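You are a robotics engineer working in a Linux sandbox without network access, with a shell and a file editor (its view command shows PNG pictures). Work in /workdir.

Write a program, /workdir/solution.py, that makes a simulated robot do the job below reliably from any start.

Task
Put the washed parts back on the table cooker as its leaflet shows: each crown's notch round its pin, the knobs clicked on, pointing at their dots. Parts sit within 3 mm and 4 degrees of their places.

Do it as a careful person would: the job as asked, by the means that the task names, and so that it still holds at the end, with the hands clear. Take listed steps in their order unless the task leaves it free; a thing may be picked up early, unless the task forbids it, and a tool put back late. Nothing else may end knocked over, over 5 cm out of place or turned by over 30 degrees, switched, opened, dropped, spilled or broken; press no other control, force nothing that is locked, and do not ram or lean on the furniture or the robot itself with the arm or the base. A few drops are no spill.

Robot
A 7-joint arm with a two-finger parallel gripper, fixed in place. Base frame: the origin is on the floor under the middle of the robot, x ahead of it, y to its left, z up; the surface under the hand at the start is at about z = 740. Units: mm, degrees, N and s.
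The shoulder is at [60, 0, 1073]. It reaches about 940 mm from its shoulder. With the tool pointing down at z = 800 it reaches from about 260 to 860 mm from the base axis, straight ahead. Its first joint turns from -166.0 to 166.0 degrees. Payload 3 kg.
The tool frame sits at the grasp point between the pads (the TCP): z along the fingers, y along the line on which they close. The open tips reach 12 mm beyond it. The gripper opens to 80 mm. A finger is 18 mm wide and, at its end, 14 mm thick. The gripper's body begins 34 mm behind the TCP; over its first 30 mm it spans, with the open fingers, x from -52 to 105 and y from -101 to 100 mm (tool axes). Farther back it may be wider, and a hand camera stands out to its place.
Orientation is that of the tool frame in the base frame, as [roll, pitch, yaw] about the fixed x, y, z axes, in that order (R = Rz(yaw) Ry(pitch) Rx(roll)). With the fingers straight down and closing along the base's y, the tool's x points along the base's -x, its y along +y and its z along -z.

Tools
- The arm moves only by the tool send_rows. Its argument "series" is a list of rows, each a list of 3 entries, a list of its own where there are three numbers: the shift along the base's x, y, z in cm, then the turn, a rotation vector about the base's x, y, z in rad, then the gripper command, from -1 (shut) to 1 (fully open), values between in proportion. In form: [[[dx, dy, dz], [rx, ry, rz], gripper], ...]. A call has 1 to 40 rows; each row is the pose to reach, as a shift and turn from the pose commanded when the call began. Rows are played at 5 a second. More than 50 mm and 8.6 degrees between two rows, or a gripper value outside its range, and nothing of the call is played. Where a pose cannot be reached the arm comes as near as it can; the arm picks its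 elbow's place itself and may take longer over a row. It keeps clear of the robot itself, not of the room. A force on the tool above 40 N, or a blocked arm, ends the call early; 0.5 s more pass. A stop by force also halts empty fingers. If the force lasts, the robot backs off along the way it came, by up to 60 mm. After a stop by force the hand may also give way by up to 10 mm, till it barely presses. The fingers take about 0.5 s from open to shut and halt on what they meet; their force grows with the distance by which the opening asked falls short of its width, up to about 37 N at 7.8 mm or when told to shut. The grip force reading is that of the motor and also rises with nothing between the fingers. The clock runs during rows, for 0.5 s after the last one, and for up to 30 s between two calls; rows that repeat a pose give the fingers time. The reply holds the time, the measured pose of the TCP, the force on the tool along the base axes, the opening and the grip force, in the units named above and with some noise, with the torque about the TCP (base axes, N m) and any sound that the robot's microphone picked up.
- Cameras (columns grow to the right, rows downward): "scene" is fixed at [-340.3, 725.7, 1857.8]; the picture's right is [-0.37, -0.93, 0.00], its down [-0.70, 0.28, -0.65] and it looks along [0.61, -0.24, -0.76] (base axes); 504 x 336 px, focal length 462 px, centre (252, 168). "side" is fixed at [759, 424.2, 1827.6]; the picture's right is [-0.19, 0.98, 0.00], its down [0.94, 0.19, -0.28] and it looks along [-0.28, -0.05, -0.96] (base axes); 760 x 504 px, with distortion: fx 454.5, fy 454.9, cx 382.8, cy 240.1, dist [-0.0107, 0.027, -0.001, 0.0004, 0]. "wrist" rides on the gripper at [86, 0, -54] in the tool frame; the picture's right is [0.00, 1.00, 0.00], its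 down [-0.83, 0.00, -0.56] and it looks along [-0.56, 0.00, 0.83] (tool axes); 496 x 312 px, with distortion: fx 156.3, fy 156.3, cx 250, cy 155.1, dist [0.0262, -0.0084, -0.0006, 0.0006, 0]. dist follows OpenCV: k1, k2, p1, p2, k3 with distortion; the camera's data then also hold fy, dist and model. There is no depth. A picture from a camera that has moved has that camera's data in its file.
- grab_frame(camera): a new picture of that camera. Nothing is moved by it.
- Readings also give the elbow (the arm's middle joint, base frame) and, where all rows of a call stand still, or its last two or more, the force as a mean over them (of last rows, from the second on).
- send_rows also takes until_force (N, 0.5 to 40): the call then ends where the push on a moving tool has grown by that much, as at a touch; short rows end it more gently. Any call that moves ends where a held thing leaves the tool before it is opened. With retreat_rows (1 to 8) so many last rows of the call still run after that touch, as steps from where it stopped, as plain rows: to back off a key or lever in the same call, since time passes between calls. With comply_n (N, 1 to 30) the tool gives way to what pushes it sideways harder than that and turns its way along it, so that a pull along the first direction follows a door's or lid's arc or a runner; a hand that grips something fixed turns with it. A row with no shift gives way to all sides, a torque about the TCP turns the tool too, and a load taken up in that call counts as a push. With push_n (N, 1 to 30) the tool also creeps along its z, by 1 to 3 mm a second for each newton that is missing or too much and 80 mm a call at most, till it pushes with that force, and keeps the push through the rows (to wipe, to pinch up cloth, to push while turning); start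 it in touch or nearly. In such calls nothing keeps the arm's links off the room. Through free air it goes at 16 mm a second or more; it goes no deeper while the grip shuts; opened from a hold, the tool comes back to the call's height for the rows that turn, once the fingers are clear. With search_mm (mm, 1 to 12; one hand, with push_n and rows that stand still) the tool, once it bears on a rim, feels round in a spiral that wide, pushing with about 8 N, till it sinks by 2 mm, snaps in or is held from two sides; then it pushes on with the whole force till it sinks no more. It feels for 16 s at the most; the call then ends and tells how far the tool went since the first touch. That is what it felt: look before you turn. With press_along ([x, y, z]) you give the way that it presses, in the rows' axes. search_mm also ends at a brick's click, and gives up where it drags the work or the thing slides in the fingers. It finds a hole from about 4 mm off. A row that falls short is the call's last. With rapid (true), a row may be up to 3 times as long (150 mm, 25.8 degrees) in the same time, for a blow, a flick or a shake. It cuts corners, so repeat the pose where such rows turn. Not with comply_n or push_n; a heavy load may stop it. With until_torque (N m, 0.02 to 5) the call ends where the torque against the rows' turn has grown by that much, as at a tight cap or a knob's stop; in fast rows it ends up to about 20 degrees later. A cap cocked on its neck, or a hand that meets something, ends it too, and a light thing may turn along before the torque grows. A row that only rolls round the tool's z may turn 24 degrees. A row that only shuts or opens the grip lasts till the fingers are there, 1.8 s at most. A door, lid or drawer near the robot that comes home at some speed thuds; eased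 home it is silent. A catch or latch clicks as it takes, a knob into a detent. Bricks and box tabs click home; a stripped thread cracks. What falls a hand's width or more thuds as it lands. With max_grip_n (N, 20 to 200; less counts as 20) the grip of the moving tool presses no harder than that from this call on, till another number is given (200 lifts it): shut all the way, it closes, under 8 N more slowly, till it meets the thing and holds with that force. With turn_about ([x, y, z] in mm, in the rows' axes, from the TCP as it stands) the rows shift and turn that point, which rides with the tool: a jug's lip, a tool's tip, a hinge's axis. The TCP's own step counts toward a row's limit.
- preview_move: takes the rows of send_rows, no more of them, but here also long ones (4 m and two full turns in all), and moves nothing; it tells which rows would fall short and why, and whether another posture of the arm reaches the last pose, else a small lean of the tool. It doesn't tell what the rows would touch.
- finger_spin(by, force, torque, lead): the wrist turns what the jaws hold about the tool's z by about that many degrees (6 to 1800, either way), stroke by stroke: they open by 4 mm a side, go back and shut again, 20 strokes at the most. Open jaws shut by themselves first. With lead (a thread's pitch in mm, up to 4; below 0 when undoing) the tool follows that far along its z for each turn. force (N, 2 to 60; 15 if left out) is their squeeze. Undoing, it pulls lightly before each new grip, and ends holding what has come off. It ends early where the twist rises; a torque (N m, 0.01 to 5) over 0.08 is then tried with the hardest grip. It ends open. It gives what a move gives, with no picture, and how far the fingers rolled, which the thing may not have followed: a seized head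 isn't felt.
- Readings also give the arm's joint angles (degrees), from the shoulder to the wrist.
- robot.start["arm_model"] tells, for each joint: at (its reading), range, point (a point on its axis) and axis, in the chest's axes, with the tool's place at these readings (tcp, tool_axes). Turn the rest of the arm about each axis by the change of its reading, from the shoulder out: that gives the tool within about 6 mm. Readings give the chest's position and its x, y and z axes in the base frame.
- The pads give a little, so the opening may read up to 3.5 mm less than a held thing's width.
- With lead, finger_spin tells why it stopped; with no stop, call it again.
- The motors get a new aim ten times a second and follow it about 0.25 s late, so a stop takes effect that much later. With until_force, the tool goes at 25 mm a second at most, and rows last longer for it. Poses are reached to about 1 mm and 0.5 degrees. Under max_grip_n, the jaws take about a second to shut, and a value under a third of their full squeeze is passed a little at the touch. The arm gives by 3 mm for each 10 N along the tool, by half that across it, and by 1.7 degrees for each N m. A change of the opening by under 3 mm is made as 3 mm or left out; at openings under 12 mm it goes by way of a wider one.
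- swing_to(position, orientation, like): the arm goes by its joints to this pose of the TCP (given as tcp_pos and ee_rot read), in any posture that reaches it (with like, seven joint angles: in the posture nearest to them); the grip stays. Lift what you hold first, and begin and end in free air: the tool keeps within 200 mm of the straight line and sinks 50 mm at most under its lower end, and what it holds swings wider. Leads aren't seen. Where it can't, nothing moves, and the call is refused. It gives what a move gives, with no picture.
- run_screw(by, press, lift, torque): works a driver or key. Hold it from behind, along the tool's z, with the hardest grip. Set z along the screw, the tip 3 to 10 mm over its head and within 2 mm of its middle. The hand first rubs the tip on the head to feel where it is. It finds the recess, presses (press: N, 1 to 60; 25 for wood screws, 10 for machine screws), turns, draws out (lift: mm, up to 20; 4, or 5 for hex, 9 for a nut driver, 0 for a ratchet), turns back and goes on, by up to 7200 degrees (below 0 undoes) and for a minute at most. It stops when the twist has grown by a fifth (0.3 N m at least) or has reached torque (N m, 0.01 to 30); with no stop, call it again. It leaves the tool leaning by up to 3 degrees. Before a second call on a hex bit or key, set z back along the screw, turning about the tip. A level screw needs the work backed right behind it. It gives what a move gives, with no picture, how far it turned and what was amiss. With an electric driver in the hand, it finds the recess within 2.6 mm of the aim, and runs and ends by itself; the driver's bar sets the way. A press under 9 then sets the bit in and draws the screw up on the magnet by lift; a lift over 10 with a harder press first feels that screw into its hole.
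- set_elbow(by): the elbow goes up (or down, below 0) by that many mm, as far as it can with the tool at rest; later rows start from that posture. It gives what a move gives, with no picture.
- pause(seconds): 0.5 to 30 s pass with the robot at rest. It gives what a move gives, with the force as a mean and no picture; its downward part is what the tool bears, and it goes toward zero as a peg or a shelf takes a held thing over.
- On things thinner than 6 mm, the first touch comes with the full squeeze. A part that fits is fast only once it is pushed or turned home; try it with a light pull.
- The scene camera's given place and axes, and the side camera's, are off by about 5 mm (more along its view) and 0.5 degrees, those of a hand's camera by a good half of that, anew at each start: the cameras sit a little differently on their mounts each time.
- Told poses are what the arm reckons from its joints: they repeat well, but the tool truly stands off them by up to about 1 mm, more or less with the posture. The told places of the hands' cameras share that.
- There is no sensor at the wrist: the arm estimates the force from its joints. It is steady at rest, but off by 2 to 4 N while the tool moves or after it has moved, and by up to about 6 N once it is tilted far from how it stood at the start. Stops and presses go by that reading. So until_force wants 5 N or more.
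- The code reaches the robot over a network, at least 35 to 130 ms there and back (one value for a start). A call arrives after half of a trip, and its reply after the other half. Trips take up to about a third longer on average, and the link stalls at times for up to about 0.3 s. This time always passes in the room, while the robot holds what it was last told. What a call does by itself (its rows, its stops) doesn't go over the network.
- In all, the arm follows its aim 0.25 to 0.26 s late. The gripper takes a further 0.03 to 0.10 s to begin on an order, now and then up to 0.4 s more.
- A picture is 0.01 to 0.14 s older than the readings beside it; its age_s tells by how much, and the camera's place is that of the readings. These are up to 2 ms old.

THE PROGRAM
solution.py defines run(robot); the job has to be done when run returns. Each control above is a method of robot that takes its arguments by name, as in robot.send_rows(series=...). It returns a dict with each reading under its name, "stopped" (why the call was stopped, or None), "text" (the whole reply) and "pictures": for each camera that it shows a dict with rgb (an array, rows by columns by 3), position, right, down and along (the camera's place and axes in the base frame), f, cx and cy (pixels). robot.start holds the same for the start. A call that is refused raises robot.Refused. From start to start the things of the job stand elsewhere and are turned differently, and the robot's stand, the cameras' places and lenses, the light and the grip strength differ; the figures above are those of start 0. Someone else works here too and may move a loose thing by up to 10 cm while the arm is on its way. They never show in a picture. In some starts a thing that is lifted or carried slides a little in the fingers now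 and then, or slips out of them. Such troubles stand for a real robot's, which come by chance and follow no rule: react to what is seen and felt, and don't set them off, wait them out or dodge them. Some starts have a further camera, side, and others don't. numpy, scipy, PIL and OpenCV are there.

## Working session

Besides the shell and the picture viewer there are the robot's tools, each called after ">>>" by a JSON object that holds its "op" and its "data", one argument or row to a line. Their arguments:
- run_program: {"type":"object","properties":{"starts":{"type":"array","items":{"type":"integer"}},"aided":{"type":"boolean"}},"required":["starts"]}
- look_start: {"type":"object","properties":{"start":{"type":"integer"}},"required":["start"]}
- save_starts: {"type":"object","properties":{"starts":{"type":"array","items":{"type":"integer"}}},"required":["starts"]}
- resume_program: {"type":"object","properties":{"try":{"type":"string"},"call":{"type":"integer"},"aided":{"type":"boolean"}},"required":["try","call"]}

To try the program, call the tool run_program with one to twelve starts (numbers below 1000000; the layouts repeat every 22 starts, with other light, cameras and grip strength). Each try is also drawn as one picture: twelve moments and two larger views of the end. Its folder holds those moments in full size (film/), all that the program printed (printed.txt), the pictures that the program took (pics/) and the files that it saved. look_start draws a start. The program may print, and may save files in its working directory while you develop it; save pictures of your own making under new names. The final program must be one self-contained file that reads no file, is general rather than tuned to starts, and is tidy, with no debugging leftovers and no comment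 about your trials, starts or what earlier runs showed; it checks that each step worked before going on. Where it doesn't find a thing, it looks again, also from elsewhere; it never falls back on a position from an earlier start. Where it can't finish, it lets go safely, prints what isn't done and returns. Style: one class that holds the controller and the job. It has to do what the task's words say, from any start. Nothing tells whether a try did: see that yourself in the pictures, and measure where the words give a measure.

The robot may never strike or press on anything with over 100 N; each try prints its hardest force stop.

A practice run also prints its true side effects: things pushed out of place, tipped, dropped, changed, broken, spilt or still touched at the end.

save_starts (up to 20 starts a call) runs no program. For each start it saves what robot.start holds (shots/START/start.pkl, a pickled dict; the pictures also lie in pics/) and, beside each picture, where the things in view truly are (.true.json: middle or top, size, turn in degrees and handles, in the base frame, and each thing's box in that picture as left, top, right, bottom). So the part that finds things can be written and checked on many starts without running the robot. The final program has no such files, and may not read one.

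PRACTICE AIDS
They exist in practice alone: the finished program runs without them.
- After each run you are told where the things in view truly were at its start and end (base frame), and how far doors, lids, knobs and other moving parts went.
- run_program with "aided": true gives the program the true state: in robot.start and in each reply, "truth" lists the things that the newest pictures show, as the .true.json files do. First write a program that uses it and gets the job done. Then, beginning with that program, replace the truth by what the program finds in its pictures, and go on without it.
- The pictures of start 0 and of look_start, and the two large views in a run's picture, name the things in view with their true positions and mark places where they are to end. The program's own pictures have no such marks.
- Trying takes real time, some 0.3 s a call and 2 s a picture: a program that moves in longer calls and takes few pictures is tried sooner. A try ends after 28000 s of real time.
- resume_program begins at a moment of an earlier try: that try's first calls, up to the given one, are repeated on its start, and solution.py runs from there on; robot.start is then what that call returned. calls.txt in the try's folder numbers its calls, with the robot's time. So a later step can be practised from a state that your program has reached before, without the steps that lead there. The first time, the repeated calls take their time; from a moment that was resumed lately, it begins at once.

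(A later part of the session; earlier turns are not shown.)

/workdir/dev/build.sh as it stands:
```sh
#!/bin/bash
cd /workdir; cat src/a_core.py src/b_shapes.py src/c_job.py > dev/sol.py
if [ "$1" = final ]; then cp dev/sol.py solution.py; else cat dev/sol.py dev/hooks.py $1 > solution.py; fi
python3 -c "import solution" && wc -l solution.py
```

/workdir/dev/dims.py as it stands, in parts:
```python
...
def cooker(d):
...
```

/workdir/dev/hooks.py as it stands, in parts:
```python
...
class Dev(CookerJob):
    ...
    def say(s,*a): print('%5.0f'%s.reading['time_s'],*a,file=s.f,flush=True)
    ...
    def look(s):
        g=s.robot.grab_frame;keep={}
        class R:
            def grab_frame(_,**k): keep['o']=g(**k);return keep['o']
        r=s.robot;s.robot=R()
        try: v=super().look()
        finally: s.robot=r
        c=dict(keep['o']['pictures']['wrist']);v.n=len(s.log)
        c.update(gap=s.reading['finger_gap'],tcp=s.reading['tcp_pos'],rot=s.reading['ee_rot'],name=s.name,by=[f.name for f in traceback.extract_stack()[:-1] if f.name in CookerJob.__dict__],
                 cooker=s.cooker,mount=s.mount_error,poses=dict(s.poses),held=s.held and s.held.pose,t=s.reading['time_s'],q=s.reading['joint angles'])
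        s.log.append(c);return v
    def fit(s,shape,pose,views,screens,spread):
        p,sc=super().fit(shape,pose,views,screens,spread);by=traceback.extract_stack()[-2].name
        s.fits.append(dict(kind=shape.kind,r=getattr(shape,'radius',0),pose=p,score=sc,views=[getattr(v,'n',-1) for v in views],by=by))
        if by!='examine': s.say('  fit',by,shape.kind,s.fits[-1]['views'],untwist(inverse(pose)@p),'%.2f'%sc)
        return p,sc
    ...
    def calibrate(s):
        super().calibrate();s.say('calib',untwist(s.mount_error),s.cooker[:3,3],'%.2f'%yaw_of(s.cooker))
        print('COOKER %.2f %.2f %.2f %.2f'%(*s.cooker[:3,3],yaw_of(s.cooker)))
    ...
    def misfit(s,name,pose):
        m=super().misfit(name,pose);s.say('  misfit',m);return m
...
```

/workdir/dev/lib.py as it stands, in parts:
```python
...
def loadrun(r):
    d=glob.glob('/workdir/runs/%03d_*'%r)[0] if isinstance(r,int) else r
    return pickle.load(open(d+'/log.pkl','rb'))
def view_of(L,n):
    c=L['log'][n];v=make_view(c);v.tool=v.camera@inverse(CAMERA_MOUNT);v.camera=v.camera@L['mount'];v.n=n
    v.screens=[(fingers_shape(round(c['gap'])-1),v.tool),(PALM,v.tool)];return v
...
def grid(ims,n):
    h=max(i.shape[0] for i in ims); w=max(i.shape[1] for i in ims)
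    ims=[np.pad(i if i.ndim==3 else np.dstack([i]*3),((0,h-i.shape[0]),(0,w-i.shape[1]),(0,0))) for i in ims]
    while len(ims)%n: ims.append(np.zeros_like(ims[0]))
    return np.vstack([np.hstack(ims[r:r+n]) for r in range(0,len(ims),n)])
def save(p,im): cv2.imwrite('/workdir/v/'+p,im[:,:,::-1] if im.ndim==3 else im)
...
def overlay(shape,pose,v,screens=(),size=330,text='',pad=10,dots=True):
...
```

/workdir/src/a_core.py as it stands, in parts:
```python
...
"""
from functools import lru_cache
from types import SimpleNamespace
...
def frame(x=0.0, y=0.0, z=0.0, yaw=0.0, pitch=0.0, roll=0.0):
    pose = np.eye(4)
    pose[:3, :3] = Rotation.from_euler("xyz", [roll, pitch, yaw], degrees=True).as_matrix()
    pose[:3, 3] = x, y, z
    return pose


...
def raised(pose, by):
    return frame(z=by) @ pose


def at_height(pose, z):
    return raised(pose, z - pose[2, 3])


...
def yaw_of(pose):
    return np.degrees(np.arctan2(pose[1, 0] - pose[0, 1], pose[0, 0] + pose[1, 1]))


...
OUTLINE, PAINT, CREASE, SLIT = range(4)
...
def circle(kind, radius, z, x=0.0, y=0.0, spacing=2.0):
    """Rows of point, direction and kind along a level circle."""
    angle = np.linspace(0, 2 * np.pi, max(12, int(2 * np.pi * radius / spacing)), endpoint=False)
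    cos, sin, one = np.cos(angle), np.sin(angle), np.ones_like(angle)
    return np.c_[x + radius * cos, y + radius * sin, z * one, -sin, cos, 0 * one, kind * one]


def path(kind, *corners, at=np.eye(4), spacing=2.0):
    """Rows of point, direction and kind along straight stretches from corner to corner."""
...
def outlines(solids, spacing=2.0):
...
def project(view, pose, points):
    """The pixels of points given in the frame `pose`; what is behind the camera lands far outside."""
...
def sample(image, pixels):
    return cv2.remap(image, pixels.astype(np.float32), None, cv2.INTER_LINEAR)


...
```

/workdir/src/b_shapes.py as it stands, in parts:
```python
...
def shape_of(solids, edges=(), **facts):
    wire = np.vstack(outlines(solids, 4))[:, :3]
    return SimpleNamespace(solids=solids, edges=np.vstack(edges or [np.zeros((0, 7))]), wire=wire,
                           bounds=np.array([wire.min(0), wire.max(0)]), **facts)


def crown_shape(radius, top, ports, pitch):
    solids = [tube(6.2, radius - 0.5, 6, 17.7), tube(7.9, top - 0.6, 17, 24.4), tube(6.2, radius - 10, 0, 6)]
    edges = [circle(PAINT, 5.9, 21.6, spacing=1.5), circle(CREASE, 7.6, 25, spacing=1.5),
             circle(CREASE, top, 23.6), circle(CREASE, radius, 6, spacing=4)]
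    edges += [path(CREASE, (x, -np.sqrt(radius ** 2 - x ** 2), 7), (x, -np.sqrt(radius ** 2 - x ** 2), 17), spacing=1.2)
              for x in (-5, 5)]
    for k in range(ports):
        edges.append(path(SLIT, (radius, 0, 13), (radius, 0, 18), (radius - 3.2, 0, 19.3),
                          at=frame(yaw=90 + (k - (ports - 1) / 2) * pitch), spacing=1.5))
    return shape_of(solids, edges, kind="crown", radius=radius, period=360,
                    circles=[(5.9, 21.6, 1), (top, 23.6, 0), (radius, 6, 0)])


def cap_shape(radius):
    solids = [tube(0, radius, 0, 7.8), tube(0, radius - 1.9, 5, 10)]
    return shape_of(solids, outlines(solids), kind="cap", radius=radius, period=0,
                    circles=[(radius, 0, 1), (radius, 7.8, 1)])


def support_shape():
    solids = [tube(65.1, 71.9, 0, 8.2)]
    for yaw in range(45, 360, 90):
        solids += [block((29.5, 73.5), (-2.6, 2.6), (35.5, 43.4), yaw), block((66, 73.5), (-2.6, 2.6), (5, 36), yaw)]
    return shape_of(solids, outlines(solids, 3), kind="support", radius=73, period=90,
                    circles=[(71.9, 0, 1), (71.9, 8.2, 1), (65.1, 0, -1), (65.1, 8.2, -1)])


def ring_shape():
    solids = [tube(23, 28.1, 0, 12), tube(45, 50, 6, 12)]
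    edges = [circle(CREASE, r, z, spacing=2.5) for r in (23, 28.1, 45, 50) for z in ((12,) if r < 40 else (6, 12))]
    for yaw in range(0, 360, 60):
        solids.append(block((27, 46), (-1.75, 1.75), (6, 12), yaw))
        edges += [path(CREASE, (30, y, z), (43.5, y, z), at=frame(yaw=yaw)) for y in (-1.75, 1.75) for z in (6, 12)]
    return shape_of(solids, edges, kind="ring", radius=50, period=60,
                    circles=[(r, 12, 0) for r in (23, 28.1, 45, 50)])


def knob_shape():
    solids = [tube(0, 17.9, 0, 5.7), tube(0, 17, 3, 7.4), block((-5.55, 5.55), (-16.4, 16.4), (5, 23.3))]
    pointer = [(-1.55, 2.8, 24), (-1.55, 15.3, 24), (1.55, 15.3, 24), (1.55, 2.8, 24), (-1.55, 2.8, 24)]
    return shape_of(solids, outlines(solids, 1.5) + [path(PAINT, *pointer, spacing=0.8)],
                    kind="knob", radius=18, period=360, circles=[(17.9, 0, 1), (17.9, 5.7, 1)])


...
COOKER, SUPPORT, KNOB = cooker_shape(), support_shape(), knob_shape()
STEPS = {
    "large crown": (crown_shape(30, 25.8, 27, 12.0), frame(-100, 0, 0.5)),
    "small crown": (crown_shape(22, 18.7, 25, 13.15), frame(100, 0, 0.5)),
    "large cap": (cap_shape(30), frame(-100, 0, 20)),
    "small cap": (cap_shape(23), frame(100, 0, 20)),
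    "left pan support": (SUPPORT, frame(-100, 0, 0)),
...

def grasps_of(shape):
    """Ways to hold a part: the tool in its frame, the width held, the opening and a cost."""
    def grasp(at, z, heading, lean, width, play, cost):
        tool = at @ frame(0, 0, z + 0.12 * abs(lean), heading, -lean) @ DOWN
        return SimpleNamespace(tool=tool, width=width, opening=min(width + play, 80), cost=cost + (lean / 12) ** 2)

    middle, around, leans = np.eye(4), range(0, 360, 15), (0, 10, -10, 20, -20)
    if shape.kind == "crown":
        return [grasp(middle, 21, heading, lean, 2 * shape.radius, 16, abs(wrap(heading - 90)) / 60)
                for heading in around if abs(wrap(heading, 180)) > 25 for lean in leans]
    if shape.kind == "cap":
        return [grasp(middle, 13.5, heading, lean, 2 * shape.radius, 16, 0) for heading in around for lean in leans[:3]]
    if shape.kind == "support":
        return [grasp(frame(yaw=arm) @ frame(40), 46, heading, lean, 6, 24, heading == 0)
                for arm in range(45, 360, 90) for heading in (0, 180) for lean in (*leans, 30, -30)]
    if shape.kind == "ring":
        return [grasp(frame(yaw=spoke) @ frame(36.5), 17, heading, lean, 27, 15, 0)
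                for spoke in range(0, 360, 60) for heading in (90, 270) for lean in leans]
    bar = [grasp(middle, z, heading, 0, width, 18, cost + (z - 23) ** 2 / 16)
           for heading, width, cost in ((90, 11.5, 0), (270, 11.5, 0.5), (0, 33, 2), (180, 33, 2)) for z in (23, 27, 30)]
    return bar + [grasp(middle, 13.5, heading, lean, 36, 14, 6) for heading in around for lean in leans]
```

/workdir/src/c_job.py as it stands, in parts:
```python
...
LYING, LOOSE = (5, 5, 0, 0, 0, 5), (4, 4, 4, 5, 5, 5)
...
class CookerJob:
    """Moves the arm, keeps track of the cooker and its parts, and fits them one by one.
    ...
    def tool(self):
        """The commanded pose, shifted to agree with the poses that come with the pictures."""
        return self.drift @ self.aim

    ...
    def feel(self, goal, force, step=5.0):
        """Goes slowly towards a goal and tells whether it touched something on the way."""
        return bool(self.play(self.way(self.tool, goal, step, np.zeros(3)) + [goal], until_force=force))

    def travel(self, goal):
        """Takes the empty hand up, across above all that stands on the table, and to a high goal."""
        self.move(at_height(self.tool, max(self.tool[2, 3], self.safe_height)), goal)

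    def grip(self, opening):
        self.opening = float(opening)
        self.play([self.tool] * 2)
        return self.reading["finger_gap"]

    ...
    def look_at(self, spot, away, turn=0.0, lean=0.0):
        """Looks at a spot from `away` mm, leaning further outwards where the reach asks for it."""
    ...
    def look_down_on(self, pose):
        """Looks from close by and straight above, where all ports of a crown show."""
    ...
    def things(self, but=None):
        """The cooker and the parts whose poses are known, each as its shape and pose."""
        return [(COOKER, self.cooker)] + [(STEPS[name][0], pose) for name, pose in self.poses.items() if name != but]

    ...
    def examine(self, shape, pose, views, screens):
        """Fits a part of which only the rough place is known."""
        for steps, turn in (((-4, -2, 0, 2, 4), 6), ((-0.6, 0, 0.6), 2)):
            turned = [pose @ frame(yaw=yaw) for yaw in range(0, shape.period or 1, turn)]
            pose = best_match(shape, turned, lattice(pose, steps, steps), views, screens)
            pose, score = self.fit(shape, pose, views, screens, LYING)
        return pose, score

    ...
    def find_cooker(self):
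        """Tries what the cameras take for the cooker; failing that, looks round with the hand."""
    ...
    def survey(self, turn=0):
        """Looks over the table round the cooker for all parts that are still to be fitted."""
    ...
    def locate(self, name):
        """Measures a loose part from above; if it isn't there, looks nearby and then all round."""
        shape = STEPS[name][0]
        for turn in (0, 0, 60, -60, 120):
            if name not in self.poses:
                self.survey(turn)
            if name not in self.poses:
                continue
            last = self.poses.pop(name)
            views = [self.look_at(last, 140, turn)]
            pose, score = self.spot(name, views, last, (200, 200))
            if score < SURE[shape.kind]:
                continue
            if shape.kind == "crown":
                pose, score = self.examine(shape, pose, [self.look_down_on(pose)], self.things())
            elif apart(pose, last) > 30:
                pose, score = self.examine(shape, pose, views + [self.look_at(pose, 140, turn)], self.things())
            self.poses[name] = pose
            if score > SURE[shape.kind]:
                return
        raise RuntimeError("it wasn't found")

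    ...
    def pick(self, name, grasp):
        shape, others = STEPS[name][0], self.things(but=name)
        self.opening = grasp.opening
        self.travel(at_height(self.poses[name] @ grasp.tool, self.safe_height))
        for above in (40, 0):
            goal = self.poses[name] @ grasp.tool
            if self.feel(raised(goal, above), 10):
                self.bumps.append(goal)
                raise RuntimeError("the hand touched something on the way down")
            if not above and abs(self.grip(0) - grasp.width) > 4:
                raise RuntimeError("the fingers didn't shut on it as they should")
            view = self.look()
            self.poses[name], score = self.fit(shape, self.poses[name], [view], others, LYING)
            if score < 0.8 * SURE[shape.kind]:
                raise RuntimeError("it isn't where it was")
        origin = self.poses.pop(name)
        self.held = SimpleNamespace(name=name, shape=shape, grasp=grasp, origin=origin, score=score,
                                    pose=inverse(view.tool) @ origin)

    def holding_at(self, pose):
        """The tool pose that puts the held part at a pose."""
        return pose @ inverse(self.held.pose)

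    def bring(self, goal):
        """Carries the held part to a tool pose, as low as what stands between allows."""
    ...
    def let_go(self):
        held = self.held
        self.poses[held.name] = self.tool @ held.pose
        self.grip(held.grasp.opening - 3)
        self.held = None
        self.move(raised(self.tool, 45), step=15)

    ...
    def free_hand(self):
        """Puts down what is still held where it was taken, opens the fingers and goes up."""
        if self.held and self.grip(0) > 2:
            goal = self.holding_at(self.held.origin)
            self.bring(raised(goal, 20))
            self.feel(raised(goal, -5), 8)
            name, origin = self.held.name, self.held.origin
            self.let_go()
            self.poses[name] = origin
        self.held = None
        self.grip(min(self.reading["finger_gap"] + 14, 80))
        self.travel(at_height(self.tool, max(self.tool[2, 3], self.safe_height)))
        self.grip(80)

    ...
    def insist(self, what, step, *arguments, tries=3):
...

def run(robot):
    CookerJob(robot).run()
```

View /workdir/v/a.png

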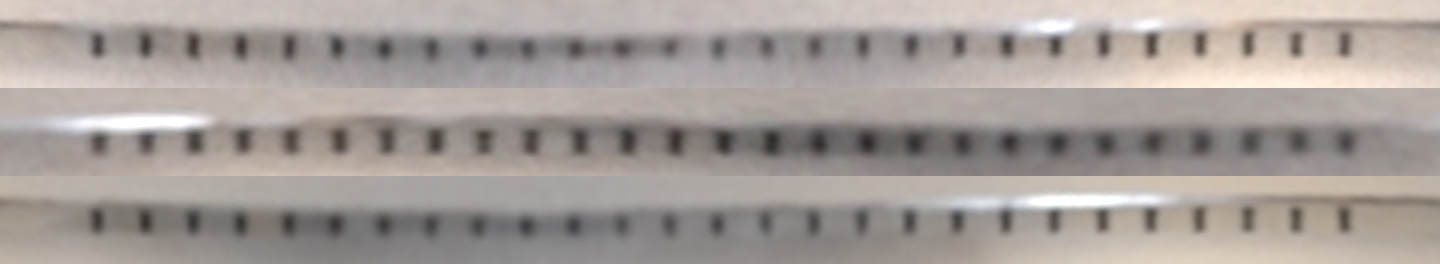

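```bash
cd /workdir; python3 - <<'E'
s=open('src/b_shapes.py').read()
s=s.replace("def crown_shape(radius, top, ports, pitch):","def crown_shape(radius, top):")
s=s.replace('''    for k in range(ports):
        edges.append(path(SLIT, (radius, 0, 13), (radius, 0, 18), (radius - 3.2, 0, 19.3),
                          at=frame(yaw=90 + (k - (ports - 1) / 2) * pitch), spacing=1.5))''','''    edges += [path(SLIT, (radius, 0, 13), (radius, 0, 18), (radius - 3.2, 0, 19.3), at=frame(yaw=yaw), spacing=1.5)
              for yaw in range(-66, 247, 12)]''')
s=s.replace("crown_shape(30, 25.8, 27, 12.0)","crown_shape(30, 25.8)").replace("crown_shape(22, 18.7, 25, 13.15)","crown_shape(23, 19.6)")
s=s.replace('kind="crown", radius=radius, period=360,','kind="crown", radius=radius, period=360, turns=range(0, 12, 2),')
s=s.replace('kind="cap", radius=radius, period=0,','kind="cap", radius=radius, period=0, turns=[0],')
s=s.replace('kind="support", radius=73, period=90,','kind="support", radius=73, period=90, turns=range(0, 90, 3),')
s=s.replace('kind="ring", radius=50, period=60,','kind="ring", radius=50, period=60, turns=range(0, 60, 3),')
s=s.replace('kind="knob", radius=18, period=360,','kind="knob", radius=18, period=360, turns=range(0, 360, 6),\n                   ')
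s=s.replace('''def grasps_of''','''def notch_of(shape, pose, view):
    """A crown's pose, turned by whole ports so that its notch lies where three ports are missing.

    Also tells how clear that is, as the lead over the next best turn, in ports.
    """
    angles = np.radians(np.arange(-90, 270, 6))
    radii = shape.radius - np.array([[0.7], [1.4], [2.1]])
    points = np.dstack([radii * np.cos(angles), radii * np.sin(angles), np.full((3, 60), 18.5)])
    grey = np.log(sample(view.grey, project(view, pose, points)).mean(0) + 10)
    dark = np.maximum(np.minimum(grey[1::2], np.roll(grey[1::2], 1)) - grey[::2], 0)
    three = dark + np.roll(dark, 1) + np.roll(dark, -1)
    first, second = np.argsort(three)[:2]
    return pose @ frame(yaw=12 * first), (three[second] - three[first]) / (np.median(dark) + 0.01)


def grasps_of''')
open('src/b_shapes.py','w').write(s)
s=open('src/c_job.py').read()
s=s.replace('''        for steps, turn in (((-4, -2, 0, 2, 4), 6), ((-0.6, 0, 0.6), 2)):
            turned = [pose @ frame(yaw=yaw) for yaw in range(0, shape.period or 1, turn)]''','''        for steps in ((-4, -2, 0, 2, 4), (-0.6, 0, 0.6)):
            turned = [pose @ frame(yaw=yaw) for yaw in shape.turns]''')
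s=s.replace('''                pose, score = self.examine(shape, pose, [self.look_down_on(pose)], self.things())
''','''                view = self.look_down_on(pose)
                pose, score = self.examine(shape, pose, [view], self.things())
                pose, lead = notch_of(shape, pose, view)
                score *= lead > 0.2
''')
s=s.replace('''            if self.feel(raised(goal, above), 10):
''','''            if self.feel(raised(goal, above), 10) and self.tool[2, 3] > goal[2, 3] + 2.5:
''')
s=s.replace('''        if self.held and self.grip(0) > 2:
            goal = self.holding_at(self.held.origin)
            self.bring(raised(goal, 20))
            self.feel(raised(goal, -5), 8)
            name, origin = self.held.name, self.held.origin
            self.let_go()
            self.poses[name] = origin
''','''        if self.held and self.reading["finger_gap"] > 2:
            with suppress(RuntimeError):
                name, origin, goal = self.held.name, self.held.origin, self.holding_at(self.held.origin)
                self.bring(raised(goal, 20))
                self.feel(raised(goal, -5), 8)
                self.let_go()
                self.poses[name] = origin
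''')
open('src/c_job.py','w').write(s)
s=open('src/a_core.py').read()
s=s.replace("from functools","from contextlib import suppress\nfrom functools")
open('src/a_core.py','w').write(s)
s=open('dev/hooks.py').read()
s=s.replace('''def run(robot):
    d=Dev(robot)''','''_notch=notch_of
def notch_of(*a):
    p,l=_notch(*a);DEV.say('  notch %.1f lead %.2f'%(yaw_of(p),l));return p,l
def run(robot):
    global DEV
    d=DEV=Dev(robot)''')
open('dev/hooks.py','w').write(s)
E
dev/build.sh; cat > dev/t2.py <<'E'
exec(open('dev/lib.py').read())
J=CookerJob.__new__(CookerJob)
for r,n,nm,P in(('010_start0',10,'large crown',frame(268.2,580.2,739.8,10)),('010_start0',17,'small crown',frame(405.6,318.3,739.8,33)),('010_start3',10,'large crown',frame(161.8,564.8,741,7))):
    L=loadrun('runs/'+r);v=view_of(L,n);sh=STEPS[nm][0]
    p,sc=J.examine(sh,P,[v],[]);p,l=notch_of(sh,p,v);print(p[:3,3],yaw_of(p),sc,l)
E
python3 dev/t2.py
```

```text
973 solution.py
[268.23 580.17 739.8 ] -44.097489989304066 0.5630929807705339 1.225101
[405.58 318.26 739.8 ] -168.32650689739452 0.5008549825119911 0.7517138
[161.84 564.76 741.  ] -43.39443695303027 0.5637058449129125 0.98274577
```

>>> {"op": "run_program", "data": {
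  "starts": [0,3,12]
}}

```text
start 0: the program ran to its end; ended at 351 s after 161 calls; force stops 0; side effects: none; picture: runs/011_start0/film.png
truly, at the start (base frame, mm): large burner crown middle [268.0, 581.0, 752.0], turned -44.0 degrees; large burner cap middle [481.0, 241.0, 745.0], turned -13.0 degrees; pan support middle [432.0, 749.0, 762.0], turned -126.0 degrees; small burner crown middle [406.0, 319.0, 752.0], turned -169.0 degrees; small burner cap middle [262.0, 434.0, 745.0], turned 140.0 degrees; pan support middle [829.0, 251.0, 762.0], turned 138.0 degrees; coffee pot ring middle [708.0, 131.0, 746.0], turned 119.0 degrees; cooker knob middle [333.0, 411.0, 752.0], turned -162.0 degrees; cooker knob middle [567.0, 190.0, 752.0], turned -164.0 degrees; table cooker middle [577.0, 443.0, 780.0], turned -45.0 degrees
truly, at the end (base frame, mm): large burner crown middle [517.0, 525.0, 815.0], turned -45.0 degrees; large burner cap middle [511.0, 521.0, 830.0], turned -12.0 degrees; pan support middle [432.0, 749.0, 762.0], turned -126.0 degrees; small burner crown middle [660.0, 383.0, 815.0], turned -45.0 degrees; small burner cap middle [262.0, 434.0, 745.0], turned 140.0 degrees; pan support middle [829.0, 251.0, 762.0], turned 138.0 degrees; coffee pot ring middle [708.0, 131.0, 746.0], turned 119.0 degrees; cooker knob middle [333.0, 411.0, 752.0], turned -162.0 degrees; cooker knob middle [567.0, 190.0, 752.0], turned -164.0 degrees; glass peg middle [168.0, 698.0, 801.0], turned 135.0 degrees; glass peg middle [199.0, 730.0, 801.0], turned 135.0 degrees; glass peg middle [231.0, 762.0, 801.0], turned 135.0 degrees; divider middle [262.0, 792.0, 800.0], turned -45.0 degrees; peg block middle [231.0, 762.0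, 753.0], turned -45.0 degrees; drain stopper middle [100.0, 638.0, 752.0], turned 135.0 degrees; divider middle [294.0, 824.0, 800.0], turned -45.0 degrees
COOKER 587.89 453.04 801.92 -44.78
large cap: it doesn't sit as it should
large cap: it wasn't found
large cap: it wasn't found
Not done: large cap, small cap, left pan support, right pan support, coffee pot ring, left knob, right knob

start 3: the program ran to its end; ended at 222 s after 110 calls; force stops 0; side effects: none; picture: runs/011_start3/film.png
truly, at the start (base frame, mm): large burner crown middle [162.0, 565.0, 752.0], turned -43.0 degrees; large burner cap middle [452.0, 195.0, 745.0], turned 119.0 degrees; pan support middle [366.0, 688.0, 762.0], turned 161.0 degrees; small burner crown middle [376.0, 259.0, 752.0], turned 37.0 degrees; small burner cap middle [260.0, 353.0, 745.0], turned -19.0 degrees; pan support middle [819.0, 199.0, 762.0], turned -71.0 degrees; coffee pot ring middle [644.0, 36.0, 746.0], turned -41.0 degrees; cooker knob middle [369.0, 344.0, 752.0], turned 127.0 degrees; cooker knob middle [561.0, 141.0, 752.0], turned 136.0 degrees; table cooker middle [542.0, 407.0, 780.0], turned -45.0 degrees
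truly, at the end (base frame, mm): large burner crown middle [482.0, 489.0, 815.0], turned -45.0 degrees; large burner cap middle [482.0, 490.0, 827.0], turned 119.0 degrees; pan support middle [366.0, 688.0, 762.0], turned 161.0 degrees; small burner crown middle [623.0, 348.0, 815.0], turned -45.0 degrees; small burner cap middle [260.0, 353.0, 745.0], turned -19.0 degrees; pan support middle [819.0, 199.0, 762.0], turned -71.0 degrees; coffee pot ring middle [644.0, 36.0, 746.0], turned -41.0 degrees; cooker knob middle [369.0, 344.0, 752.0], turned 127.0 degrees; cooker knob middle [561.0, 141.0, 752.0], turned 136.0 degrees; cooker leaflet middle [799.0, 574.0, 873.0], turned -43.0 degrees; table cooker middle [542.0, 407.0, 780.0], turned -45.0 degrees; divider middle [259.0, 789.0, 800.0], turned -45.0 degrees; divider middle [227.0, 757.0, 800.0], turned -45.0 degrees
COOKER 552.05 418.16 803.07 -45.08
large cap: it doesn't sit as it should
large cap: it is out of reach
large cap: it is out of reach
Not done: large cap, small cap, left pan support, right pan support, coffee pot ring, left knob, right knob

start 12: the program ran to its end; ended at 380 s after 167 calls; force stops 0; side effects: none; picture: runs/011_start12/film.png
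truly, at the start (base frame, mm): large burner crown middle [254.0, 640.0, 752.0], turned 48.0 degrees; large burner cap middle [525.0, 236.0, 745.0], turned -49.0 degrees; pan support middle [400.0, 704.0, 762.0], turned 20.0 degrees; small burner crown middle [444.0, 307.0, 752.0], turned -56.0 degrees; small burner cap middle [280.0, 449.0, 745.0], turned 172.0 degrees; pan support middle [788.0, 224.0, 762.0], turned -52.0 degrees; coffee pot ring middle [703.0, 91.0, 746.0], turned 126.0 degrees; cooker knob middle [313.0, 518.0, 752.0], turned -70.0 degrees; cooker knob middle [648.0, 167.0, 752.0], turned -47.0 degrees; table cooker middle [577.0, 443.0, 780.0], turned -45.0 degrees
truly, at the end (base frame, mm): large burner crown middle [517.0, 525.0, 815.0], turned -45.0 degrees; large burner cap middle [526.0, 530.0, 830.0], turned -49.0 degrees; pan support middle [400.0, 704.0, 762.0], turned 20.0 degrees; small burner crown middle [659.0, 383.0, 815.0], turned -46.0 degrees; small burner cap middle [280.0, 449.0, 745.0], turned 172.0 degrees; pan support middle [788.0, 224.0, 762.0], turned -52.0 degrees; coffee pot ring middle [703.0, 91.0, 746.0], turned 126.0 degrees; cooker knob middle [313.0, 518.0, 752.0], turned -70.0 degrees; cooker knob middle [648.0, 167.0, 752.0], turned -47.0 degrees; table cooker middle [577.0, 443.0, 780.0], turned -45.0 degrees
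COOKER 588.35 452.91 803.18 -45.20
large cap: it doesn't sit as it should
large cap: it wasn't found
large cap: it wasn't found
Not done: large cap, small cap, left pan support, right pan support, coffee pot ring, left knob, right knob
```

```bash
cd /workdir; for s in 0 3 12; do sed -n '/== large cap/,/!!/p' runs/011_start$s/trace.txt | cut -c1-130 | head -36; echo; done
cat > dev/show.py <<'E'
exec(open('/workdir/dev/lib.py').read())
# show.py run name [first last]: every fit of a part
L=loadrun('runs/'+sys.argv[1]);ims=[];lo,hi=(int(sys.argv[3]),int(sys.argv[4])) if len(sys.argv)>3 else(0,999)
shapes={(s.kind,s.radius):s for s,_ in STEPS.values()};seen={}
for f in L['fits']:
    n=f['views'][-1]
    if f['kind']==sys.argv[2] and lo<=n<=hi and (f['by']!='examine' or f['score']>.3): seen[(n,f['by'])]=f
for (n,by),f in seen.items():
    sh=COOKER if f['kind']=='cooker' else shapes[(f['kind'],f['r'])]
    ims.append(overlay(sh,f['pose'],view_of(L,n),text='%d %s %.2f'%(n,by,f['score']),size=300,pad=14))
save(sys.argv[5] if len(sys.argv)>5 else 'a.png',grid(ims[:30],6))
E
python3 dev/show.py 011_start0 cap 22 40
```

```text
  111 == large cap cpu 14
  116   examine cap 30 [27] [480.5 240.3 739.9] -44.8 0.81
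  116  plan head 75 -> 75 tilt 0 z 14 w 60 cost 0.0 strain 0.0 0.0 out 0.0 clear [24.1 25.  25.   8.6]
  122   play {'until_force': 10} 20 z 793.4 want 793.4 F [-0.6, 1.3, 0.9] gap 75.8  
  122   fit pick cap [28] [ 0.17 -0.04 -0.   -0.   -0.    0.  ] 0.70
  125   play {'until_force': 10} 10 z 753.3 want 753.4 F [-0.2, 1.0, 2.0] gap 75.8  
  126   grip 0 59.2 37.2
  126   fit pick cap [29] [ 0.23  0.66  0.   -0.   -0.   -0.  ] 0.55
  131   fit check_hold cap [30] [ 0.29  0.31 -0.23  0.1  -0.44  0.  ] 0.37
  131   fit check_hold cap [30] [-0.24 -1.46  1.28 -1.8  -1.17 -0.  ] 0.46
  131   fit check_cooker cooker [30] [-0.06  0.44 -0.   -0.    0.    0.03] 0.64
  134   play {'until_force': 8} 8 z 841.2 want 841.2 F [1.7, 3.4, 0.6] gap 59.2  
  134   fit check_hold cap [31] [ 0.   -0.37  0.58 -1.57  1.12  0.  ] 0.19
  134   fit check_hold cap [31] [-0.77 -3.31  5.88 -8.22  3.93 -0.02] 0.51
  134   misfit [ 7.4   7.8  12.07  0.  ]
  136   fit check_hold cap [32] [-0.37 -1.21  2.13 -0.25  0.64 -0.  ] 0.39
  136   fit check_hold cap [32] [-0.18 -0.06  0.49 -1.41  1.06 -0.  ] 0.81
  136   fit check_cooker cooker [32] [ 0.15  0.59 -0.    0.    0.   -0.06] 0.65
  140   play {'until_force': 8} 8 z 837.7 want 832.0 F [-1.2, 1.0, 2.4] gap 59.2  stopped in row 8: the force on the tool changed 
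  140   fit check_hold cap [33] [-0.03 -0.29  0.23  2.78 -0.63  0.  ] 0.75
  140   misfit [1.59 1.13 0.5  0.  ]
  141   grip 73 73.4 0.0
  142   fit check_place cap [34] [-0.5  -3.2   3.41  8.84  0.97 -0.23] 0.39
  142 !! it doesn't sit as it should
  146 == large cap cpu 15
  148   examine cap 30 [35] [707.5 549.4 850. ] -45.0 0.00
  148   examine cap 30 [35] [599.7 626.  848.5] -45.0 0.29
  148   examine cap 30 [35] [517.3 748.3 855.5] -45.0 0.00
  157   examine support 73 [36] [827.5 249.3 739.9] -41.9 0.90
  157   examine support 73 [36] [827.5 250.4 739.9] -39.5 0.00
  157   examine support 73 [38] [432.1 748.2 739.9] -36.3 0.88
  157   examine ring 50 [36] [708.1 129.3 739.9] -1.0 0.78
  157   examine cap 30 [37] [268.2 433.2 739.9] -44.8 0.21
  157   examine cap 30 [37] [344.6 410.5 739.9] -44.8 0.20
  157   examine cap 30 [38] [681.6 703.  739.9] -44.8 0.40
  157   examine cap 23 [36] [708.5 129.2 739.9] -44.8 0.00

  136 == large cap cpu 25
  139   examine cap 30 [27] [450.7 194.9 741.1] -45.1 0.83
  139  plan head 75 -> 75 tilt 0 z 14 w 60 cost 0.0 strain 0.0 0.0 out 0.0 clear [25.  25.  25.   8.7]
  145   play {'until_force': 10} 20 z 794.7 want 794.6 F [1.7, -1.0, 0.1] gap 75.8  
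  145   fit pick cap [28] [-0.14  0.33 -0.   -0.   -0.    0.  ] 0.80
  148   play {'until_force': 10} 9 z 754.6 want 754.6 F [1.3, -0.1, 0.1] gap 75.8  
  149   grip 0 59.2 32.1
  149   fit pick cap [29] [ 0.15 -0.3  -0.   -0.   -0.    0.  ] 0.47
  154   fit check_hold cap [30] [-0.03  0.53 -0.48  0.21 -0.02  0.  ] 0.62
  154   fit check_cooker cooker [30] [-0.16  0.08  0.   -0.   -0.    0.07] 0.58
  157   play {'until_force': 8} 8 z 836.5 want 831.5 F [0.3, 0.2, -0.5] gap 59.2  stopped in row 8: the force on the tool changed 
  157   fit check_hold cap [31] [-0.09 -0.58  0.2  -0.72  0.38 -0.  ] 0.65
  157   misfit [0.73 0.23 0.02 0.  ]
  159   grip 73 73.1 0.0
  160   fit check_place cap [32] [ 1.05  2.55  1.6   2.71  2.13 -0.01] 0.33
  160 !! it doesn't sit as it should
  164 == large cap cpu 26
  166   examine cap 30 [33] [587.2 575.1 830.6] -45.0 0.36
  166   examine cap 30 [33] [376.5 581.  829.3] -45.0 0.16
  166   examine cap 30 [33] [483.3 722.3 838.4] -45.0 0.00
  176   examine support 73 [36] [366.2 687.1 741.1] -19.4 0.90
  176   examine support 73 [34] [817.7 197.5 741.1] 18.4 0.84
  176   examine ring 50 [34] [643.3  35.2 741.1] -41.1 0.74
  176   examine cap 30 [35] [267.1 351.4 741.1] -45.1 0.22
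  176   examine cap 30 [35] [872.  283.4 741.1] -45.1 0.00
  176   examine cap 30 [35] [648.6 655.3 741.1] -45.1 0.47
  176   examine cap 23 [35] [259.3 351.9 741.1] -45.1 0.94
  176   examine knob 18 [35] [368.7 343.2 741.1] 128.7 0.78
  176   examine knob 18 [35] [369.4 342.5 741.1] 130.2 0.63
  176   examine knob 18 [35] [560.4 140.1 741.1] 134.9 0.72
  188   examine cap 30 [37] [662.3 624.3 741.1] -45.1 0.41
  188   examine cap 30 [37] [640.1 643.2 741.1] -45.1 0.55
  188   examine cap 30 [37] [667.1 875.4 741.1] -45.1 0.23
  188 !! it is out of reach
  192 == large cap cpu 35
  194   examine cap 30 [38] [639.7 642.6 741.1] -45.1 0.48

  140 == large cap cpu 27
  142   examine cap 30 [31] [525.4 234.3 741.2] -45.2 0.80
  142  plan head 255 -> 255 tilt 10 z 15 w 60 cost 0.7 strain 0.5 0.0 out 0.0 clear [10.2 25.  25.   9.1]
  154   play {'until_force': 10} 20 z 795.9 want 795.9 F [1.6, 3.2, -2.0] gap 76.0  
  154   fit pick cap [32] [-0.09 -0.04 -0.   -0.   -0.    0.  ] 0.81
  156   play {'until_force': 10} 9 z 755.9 want 755.9 F [0.1, 2.5, 0.1] gap 76.0  
  158   grip 0 59.0 25.5
  158   fit pick cap [33] [-0.03  0.58 -0.   -0.    0.    0.  ] 0.98
  162   fit check_hold cap [34] [-0.24 -0.97 -0.72  0.15  0.11  0.  ] 0.78
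  162   fit check_hold cap [34] [ 0.23  0.64  0.96  1.2  -0.11 -0.  ] 0.84
  162   fit check_cooker cooker [34] [ 0.03 -0.47  0.   -0.   -0.   -0.07] 0.70
  166   play {'until_force': 8} 8 z 837.6 want 832.8 F [-1.5, 0.1, 1.1] gap 59.0  stopped in row 8: the force on the tool changed 
  166   fit check_hold cap [35] [ 1.07 -0.18  0.69  0.13 -1.92 -0.  ] 0.40
  166   fit check_hold cap [35] [ 0.45  0.87 -0.49  0.98 -0.28 -0.  ] 0.50
  166   misfit [ 1.17  5.41 13.02  0.  ]
  168   fit check_hold cap [36] [-2.54 -8.83 -6.53 -4.5   1.45  0.  ] 0.81
  168   fit check_cooker cooker [36] [ 0.03 -0.54  0.   -0.   -0.   -0.05] 0.70
  171   play {'until_force': 8} 8 z 840.8 want 834.6 F [0.9, 2.9, 0.9] gap 59.0  stopped in row 8: the force on the tool changed b
  171   fit check_hold cap [37] [-0.03  0.12  0.06 -4.91  1.68  0.  ] 0.82
  171   misfit [0.58 1.4  4.98 0.  ]
  172   grip 73 73.1 0.1
  174   fit check_place cap [38] [-0.17  2.17  1.95 -7.61  7.13  0.15] 0.43
  174   misfit [ 2.9   3.17 15.14  0.  ]
  174 !! it doesn't sit as it should
  177 == large cap cpu 28
  182   examine cap 30 [39] [521.9 768.2 815.1] -45.1 0.14
  182   examine cap 30 [39] [689.2 609.9 777.4] -45.1 0.38
  182   examine cap 30 [39] [428.7 587.6 848. ] -45.1 0.16
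  192   examine support 73 [40] [788.3 222.4 741.2] 38.0 0.94
  192   examine support 73 [42] [401.6 703.  741.2] 20.1 0.92
  192   examine ring 50 [41] [703.6  88.6 741.2] 5.3 0.58
  192   examine ring 50 [41] [420.1 682.  741.2] 6.7 0.14
  192   examine ring 50 [41] [709.1 633.9 741.2] 9.2 0.25
  192   examine cap 30 [41] [289.3 447.2 741.2] -45.2 0.29
  192   examine cap 30 [41] [909.5 321.7 741.2] -45.2 0.00
  192   examine cap 30 [41] [328.2 513.1 741.2] -45.2 0.37
```

View /workdir/v/a.png

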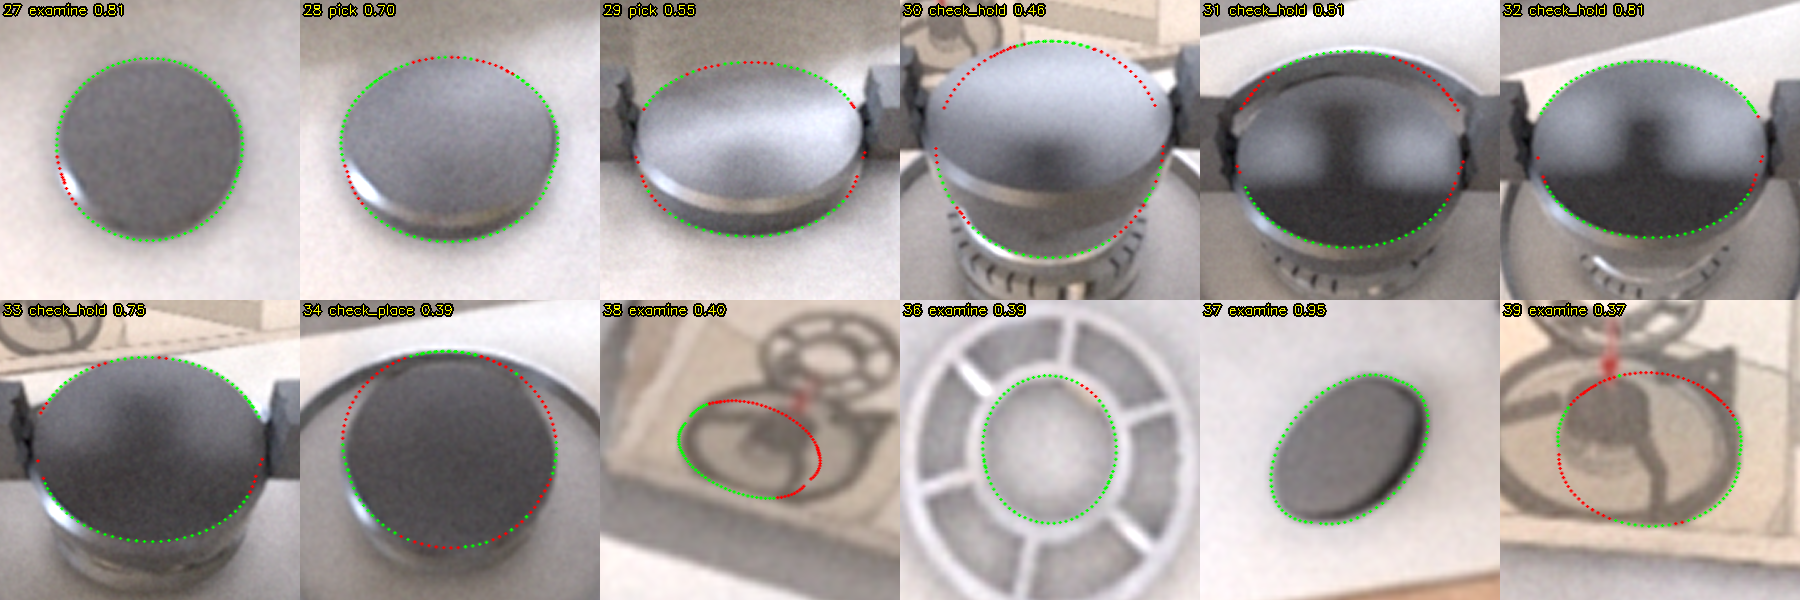

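```bash
cd /workdir; python3 - <<'E'
s=open('src/b_shapes.py').read()
s=s.replace('''    return shape_of(solids, outlines(solids), kind="cap",''','''    bevel = [circle(CREASE, radius - 1.9, 10), circle(CREASE, radius, 7.8), circle(CREASE, radius, 0)]
    return shape_of(solids, outlines(solids, 3) + bevel, kind="cap",''')
open('src/b_shapes.py','w').write(s)
s=open('dev/hooks.py').read()
s=s.replace("c.update(gap=","c.update(truth=keep['o'].get('truth'),gap=")
open('dev/hooks.py','w').write(s)
E
cat > dev/x_blind.py <<'E'
def _hold(s,view):
    h=s.held
    if abs(s.reading["finger_gap"]-h.grasp.width)>4: raise RuntimeError("it slipped from the fingers")
    s.fit(h.shape,view.tool@h.pose,[view],[],LOOSE)
def _place(s,name):
    sh,pl=STEPS[name];v=[s.look(),s.look_at(s.poses[name],110)]
    s.poses[name],sc=s.fit(sh,s.poses[name],v,s.things(but=name),LOOSE);s.misfit(name,s.poses[name]);s.poses[name]=s.cooker@pl
Dev.check_hold=_hold;Dev.check_place=_place
def _run(s):
    s.find_cooker();s.calibrate();s.survey()
    for name in STEPS:
        if not s.insist(name,s.fit_part,name,tries=2): s.poses.pop(name,None)
    s.travel(at_height(s.tool,s.safe_height+80))
Dev.run=_run
E
dev/build.sh dev/x_blind.py
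```

```text
988 solution.py
```

>>> {"op": "run_program", "data": {
  "starts": [0,1,2,3,4,5],
  "aided": true
}}

```text
start 0: the program ran to its end; ended at 501 s after 316 calls; force stops 0; side effects: none; picture: runs/012_start0/film.png
truly, at the start (base frame, mm): large burner crown middle [268.0, 581.0, 752.0], turned -44.0 degrees; large burner cap middle [481.0, 241.0, 745.0], turned -13.0 degrees; pan support middle [432.0, 749.0, 762.0], turned -126.0 degrees; small burner crown middle [406.0, 319.0, 752.0], turned -169.0 degrees; small burner cap middle [262.0, 434.0, 745.0], turned 140.0 degrees; pan support middle [829.0, 251.0, 762.0], turned 138.0 degrees; coffee pot ring middle [708.0, 131.0, 746.0], turned 119.0 degrees; cooker knob middle [333.0, 411.0, 752.0], turned -162.0 degrees; cooker knob middle [567.0, 190.0, 752.0], turned -164.0 degrees; table cooker middle [577.0, 443.0, 780.0], turned -45.0 degrees
truly, at the end (base frame, mm): large burner crown middle [518.0, 525.0, 815.0], turned -45.0 degrees; large burner cap middle [518.0, 525.0, 827.0], turned -13.0 degrees; pan support middle [659.0, 383.0, 824.0], turned -135.0 degrees; small burner crown middle [407.0, 319.0, 752.0], turned -169.0 degrees; small burner cap middle [262.0, 435.0, 745.0], turned 139.0 degrees; pan support middle [518.0, 525.0, 824.0], turned 135.0 degrees; coffee pot ring middle [659.0, 383.0, 846.0], turned 75.0 degrees; cooker knob middle [473.0, 402.0, 814.0], turned -46.0 degrees; cooker knob middle [567.0, 190.0, 752.0], turned -164.0 degrees; table cooker middle [577.0, 443.0, 780.0], turned -45.0 degrees
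COOKER 587.97 453.00 802.16 -44.87
small crown: it wouldn't sit in its place
small crown: it wouldn't sit in its place
small cap: it wouldn't sit in its place
small cap: it wouldn't sit in its place
right knob: it isn't where it was
right knob: it isn't where it was

start 1: the program ran to its end; ended at 704 s after 376 calls; force stops 0; side effects: none; picture: runs/012_start1/film.png
truly, at the start (base frame, mm): large burner crown middle [342.0, 477.0, 752.0], turned -31.0 degrees; large burner cap middle [586.0, 238.0, 745.0], turned 55.0 degrees; pan support middle [470.0, 648.0, 762.0], turned 168.0 degrees; small burner crown middle [505.0, 283.0, 752.0], turned 179.0 degrees; small burner cap middle [391.0, 399.0, 745.0], turned -114.0 degrees; pan support middle [912.0, 229.0, 762.0], turned -46.0 degrees; coffee pot ring middle [794.0, 68.0, 746.0], turned -74.0 degrees; cooker knob middle [454.0, 357.0, 752.0], turned 56.0 degrees; cooker knob middle [655.0, 145.0, 752.0], turned -171.0 degrees; table cooker middle [683.0, 407.0, 780.0], turned -45.0 degrees
truly, at the end (base frame, mm): large burner crown middle [624.0, 490.0, 815.0], turned -45.0 degrees; large burner cap middle [623.0, 490.0, 827.0], turned 56.0 degrees; pan support middle [624.0, 488.0, 824.0], turned 135.0 degrees; small burner crown middle [765.0, 347.0, 815.0], turned -45.0 degrees; small burner cap middle [765.0, 347.0, 827.0], turned -114.0 degrees; pan support middle [912.0, 229.0, 762.0], turned -46.0 degrees; coffee pot ring middle [792.0, 67.0, 746.0], turned -70.0 degrees; cooker knob middle [579.0, 367.0, 814.0], turned -42.0 degrees; cooker knob middle [643.0, 303.0, 814.0], turned -47.0 degrees; table cooker middle [683.0, 407.0, 780.0], turned -45.0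 degrees; cooker leaflet middle [848.0, 651.0, 873.0], turned -40.0 degrees
COOKER 694.82 419.04 801.34 -45.16
large crown: it isn't where it was
small crown: it wouldn't sit in its place
large cap: the arm didn't arrive (stopped in row 4: the held thing left the tool; the commanded pose is now the measured one)
small cap: it wouldn't sit in its place
right pan support: the arm didn't arrive (None)
right pan support: the arm didn't arrive (None)
coffee pot ring: it wouldn't sit in its place
coffee pot ring: it wouldn't sit in its place

start 2: the program ran to its end; ended at 455 s after 264 calls; force stops 0; side effects: none; picture: runs/012_start2/film.png
truly, at the start (base frame, mm): large burner crown middle [183.0, 592.0, 752.0], turned 59.0 degrees; large burner cap middle [503.0, 307.0, 745.0], turned -107.0 degrees; pan support middle [283.0, 683.0, 762.0], turned -46.0 degrees; small burner crown middle [433.0, 372.0, 752.0], turned -92.0 degrees; small burner cap middle [271.0, 498.0, 745.0], turned -120.0 degrees; pan support middle [882.0, 339.0, 762.0], turned -72.0 degrees; coffee pot ring middle [718.0, 218.0, 746.0], turned 91.0 degrees; cooker knob middle [403.0, 453.0, 752.0], turned 41.0 degrees; cooker knob middle [569.0, 194.0, 752.0], turned -46.0 degrees
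truly, at the end (base frame, mm): large burner crown middle [518.0, 596.0, 815.0], turned -45.0 degrees; large burner cap middle [518.0, 596.0, 827.0], turned -107.0 degrees; pan support middle [518.0, 595.0, 824.0], turned -45.0 degrees; small burner crown middle [660.0, 454.0, 815.0], turned -45.0 degrees; small burner cap middle [660.0, 454.0, 827.0], turned -116.0 degrees; pan support middle [882.0, 339.0, 762.0], turned -72.0 degrees; coffee pot ring middle [723.0, 219.0, 746.0], turned 95.0 degrees; cooker knob middle [404.0, 453.0, 752.0], turned 42.0 degrees; cooker knob middle [537.0, 409.0, 814.0], turned -46.0 degrees; table cooker middle [577.0, 513.0, 780.0], turned -45.0 degrees; cooker leaflet middle [758.0, 749.0, 873.0], turned -44.0 degrees
COOKER 589.68 525.11 803.52 -45.01
left pan support: it isn't where it was
right pan support: it is out of reach
right pan support: it is out of reach
coffee pot ring: it wouldn't sit in its place
coffee pot ring: it wouldn't sit in its place
left knob: it isn't where it was
left knob: it isn't where it was

start 3: the program ran to its end; ended at 617 s after 327 calls; force stops 1, the hardest at 40 N; side effects: none; picture: runs/012_start3/film.png
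truly, at the start (base frame, mm): large burner crown middle [162.0, 565.0, 752.0], turned -43.0 degrees; large burner cap middle [452.0, 195.0, 745.0], turned 119.0 degrees; pan support middle [366.0, 688.0, 762.0], turned 161.0 degrees; small burner crown middle [376.0, 259.0, 752.0], turned 37.0 degrees; small burner cap middle [260.0, 353.0, 745.0], turned -19.0 degrees; pan support middle [819.0, 199.0, 762.0], turned -71.0 degrees; coffee pot ring middle [644.0, 36.0, 746.0], turned -41.0 degrees; cooker knob middle [369.0, 344.0, 752.0], turned 127.0 degrees; cooker knob middle [561.0, 141.0, 752.0], turned 136.0 degrees; table cooker middle [542.0, 407.0, 780.0], turned -45.0 degrees
truly, at the end (base frame, mm): large burner crown middle [482.0, 489.0, 815.0], turned -45.0 degrees; large burner cap middle [452.0, 195.0, 745.0], turned 125.0 degrees; pan support middle [483.0, 490.0, 824.0], turned 135.0 degrees; small burner crown middle [624.0, 348.0, 815.0], turned -44.0 degrees; small burner cap middle [624.0, 348.0, 827.0], turned -19.0 degrees; pan support middle [624.0, 348.0, 824.0], turned -45.0 degrees; coffee pot ring middle [624.0, 348.0, 846.0], turned -45.0 degrees; cooker knob middle [438.0, 367.0, 814.0], turned -48.0 degrees; cooker knob middle [508.0, 289.0, 821.0], turned -65.0 degrees; table cooker middle [542.0, 407.0, 780.0], turned -45.0 degrees
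COOKER 552.03 418.27 803.06 -45.02
small crown: the arm didn't arrive (stopped in row 5: the held thing left the tool; the commanded pose is now the measured one)
large cap: it wouldn't sit in its place
large cap: it wouldn't sit in its place
small cap: the arm didn't arrive (stopped in row 4: the held thing left the tool; the commanded pose is now the measured one)
right knob: the arm didn't arrive (stopped in row 28: the held thing left the tool; the commanded pose is now the measured one)
right knob: the arm didn't arrive (None)

start 4: the program ran to its end; ended at 354 s after 197 calls; force stops 0; side effects: none; picture: runs/012_start4/film.png
truly, at the start (base frame, mm): large burner crown middle [201.0, 555.0, 752.0], turned 174.0 degrees; large burner cap middle [491.0, 154.0, 745.0], turned -110.0 degrees; pan support middle [391.0, 667.0, 762.0], turned 47.0 degrees; small burner crown middle [377.0, 280.0, 752.0], turned -43.0 degrees; small burner cap middle [318.0, 546.0, 745.0], turned 62.0 degrees; pan support middle [776.0, 210.0, 762.0], turned -25.0 degrees; coffee pot ring middle [676.0, -3.0, 746.0], turned -34.0 degrees; cooker knob middle [336.0, 330.0, 752.0], turned -59.0 degrees; cooker knob middle [545.0, 88.0, 752.0], turned -145.0 degrees; table cooker middle [542.0, 407.0, 780.0], turned -45.0 degrees
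truly, at the end (base frame, mm): large burner crown middle [482.0, 489.0, 815.0], turned -45.0 degrees; large burner cap middle [482.0, 489.0, 827.0], turned -110.0 degrees; pan support middle [624.0, 348.0, 824.0], turned 45.0 degrees; small burner crown middle [624.0, 347.0, 815.0], turned -45.0 degrees; small burner cap middle [624.0, 348.0, 827.0], turned 62.0 degrees; pan support middle [483.0, 490.0, 824.0], turned -45.0 degrees; coffee pot ring middle [624.0, 347.0, 846.0], turned 15.0 degrees; cooker knob middle [501.0, 303.0, 814.0], turned -44.0 degrees; cooker knob middle [438.0, 367.0, 814.0], turned -45.0 degrees; table cooker middle [542.0, 407.0, 780.0], turned -45.0 degrees; cooker leaflet middle [748.0, 624.0, 873.0], turned -45.0 degrees
COOKER 551.97 420.43 801.79 -44.93

start 5: the program ran to its end; ended at 458 s after 247 calls; force stops 0; side effects: none; picture: runs/012_start5/film.png
truly, at the start (base frame, mm): large burner crown middle [570.0, 204.0, 752.0], turned -163.0 degrees; large burner cap middle [570.0, -227.0, 745.0], turned -75.0 degrees; pan support middle [791.0, 183.0, 762.0], turned 21.0 degrees; small burner crown middle [576.0, -127.0, 752.0], turned -125.0 degrees; small burner cap middle [560.0, 33.0, 745.0], turned 10.0 degrees; pan support middle [741.0, -449.0, 762.0], turned -171.0 degrees; coffee pot ring middle [575.0, -425.0, 746.0], turned 12.0 degrees; cooker knob middle [575.0, -55.0, 752.0], turned -112.0 degrees; cooker knob middle [543.0, -308.0, 752.0], turned -43.0 degrees
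truly, at the end (base frame, mm): large burner crown middle [787.0, -45.0, 815.0], turned -90.0 degrees; large burner cap middle [787.0, -45.0, 827.0], turned -75.0 degrees; pan support middle [787.0, -245.0, 824.0], turned 0.0 degrees; small burner crown middle [787.0, -245.0, 815.0], turned -90.0 degrees; small burner cap middle [787.0, -246.0, 827.0], turned 10.0 degrees; pan support middle [787.0, -45.0, 824.0], turned 180.0 degrees; coffee pot ring middle [787.0, -246.0, 846.0], turned 90.0 degrees; cooker knob middle [669.0, -100.0, 814.0], turned -89.0 degrees; cooker knob middle [669.0, -190.0, 814.0], turned -89.0 degrees; table cooker middle [771.0, -145.0, 780.0], turned -90.0 degrees; cooker leaflet middle [1041.0, -79.0, 873.0], turned -88.0 degrees
COOKER 786.40 -145.77 803.53 -90.25
small crown: it wasn't found
```

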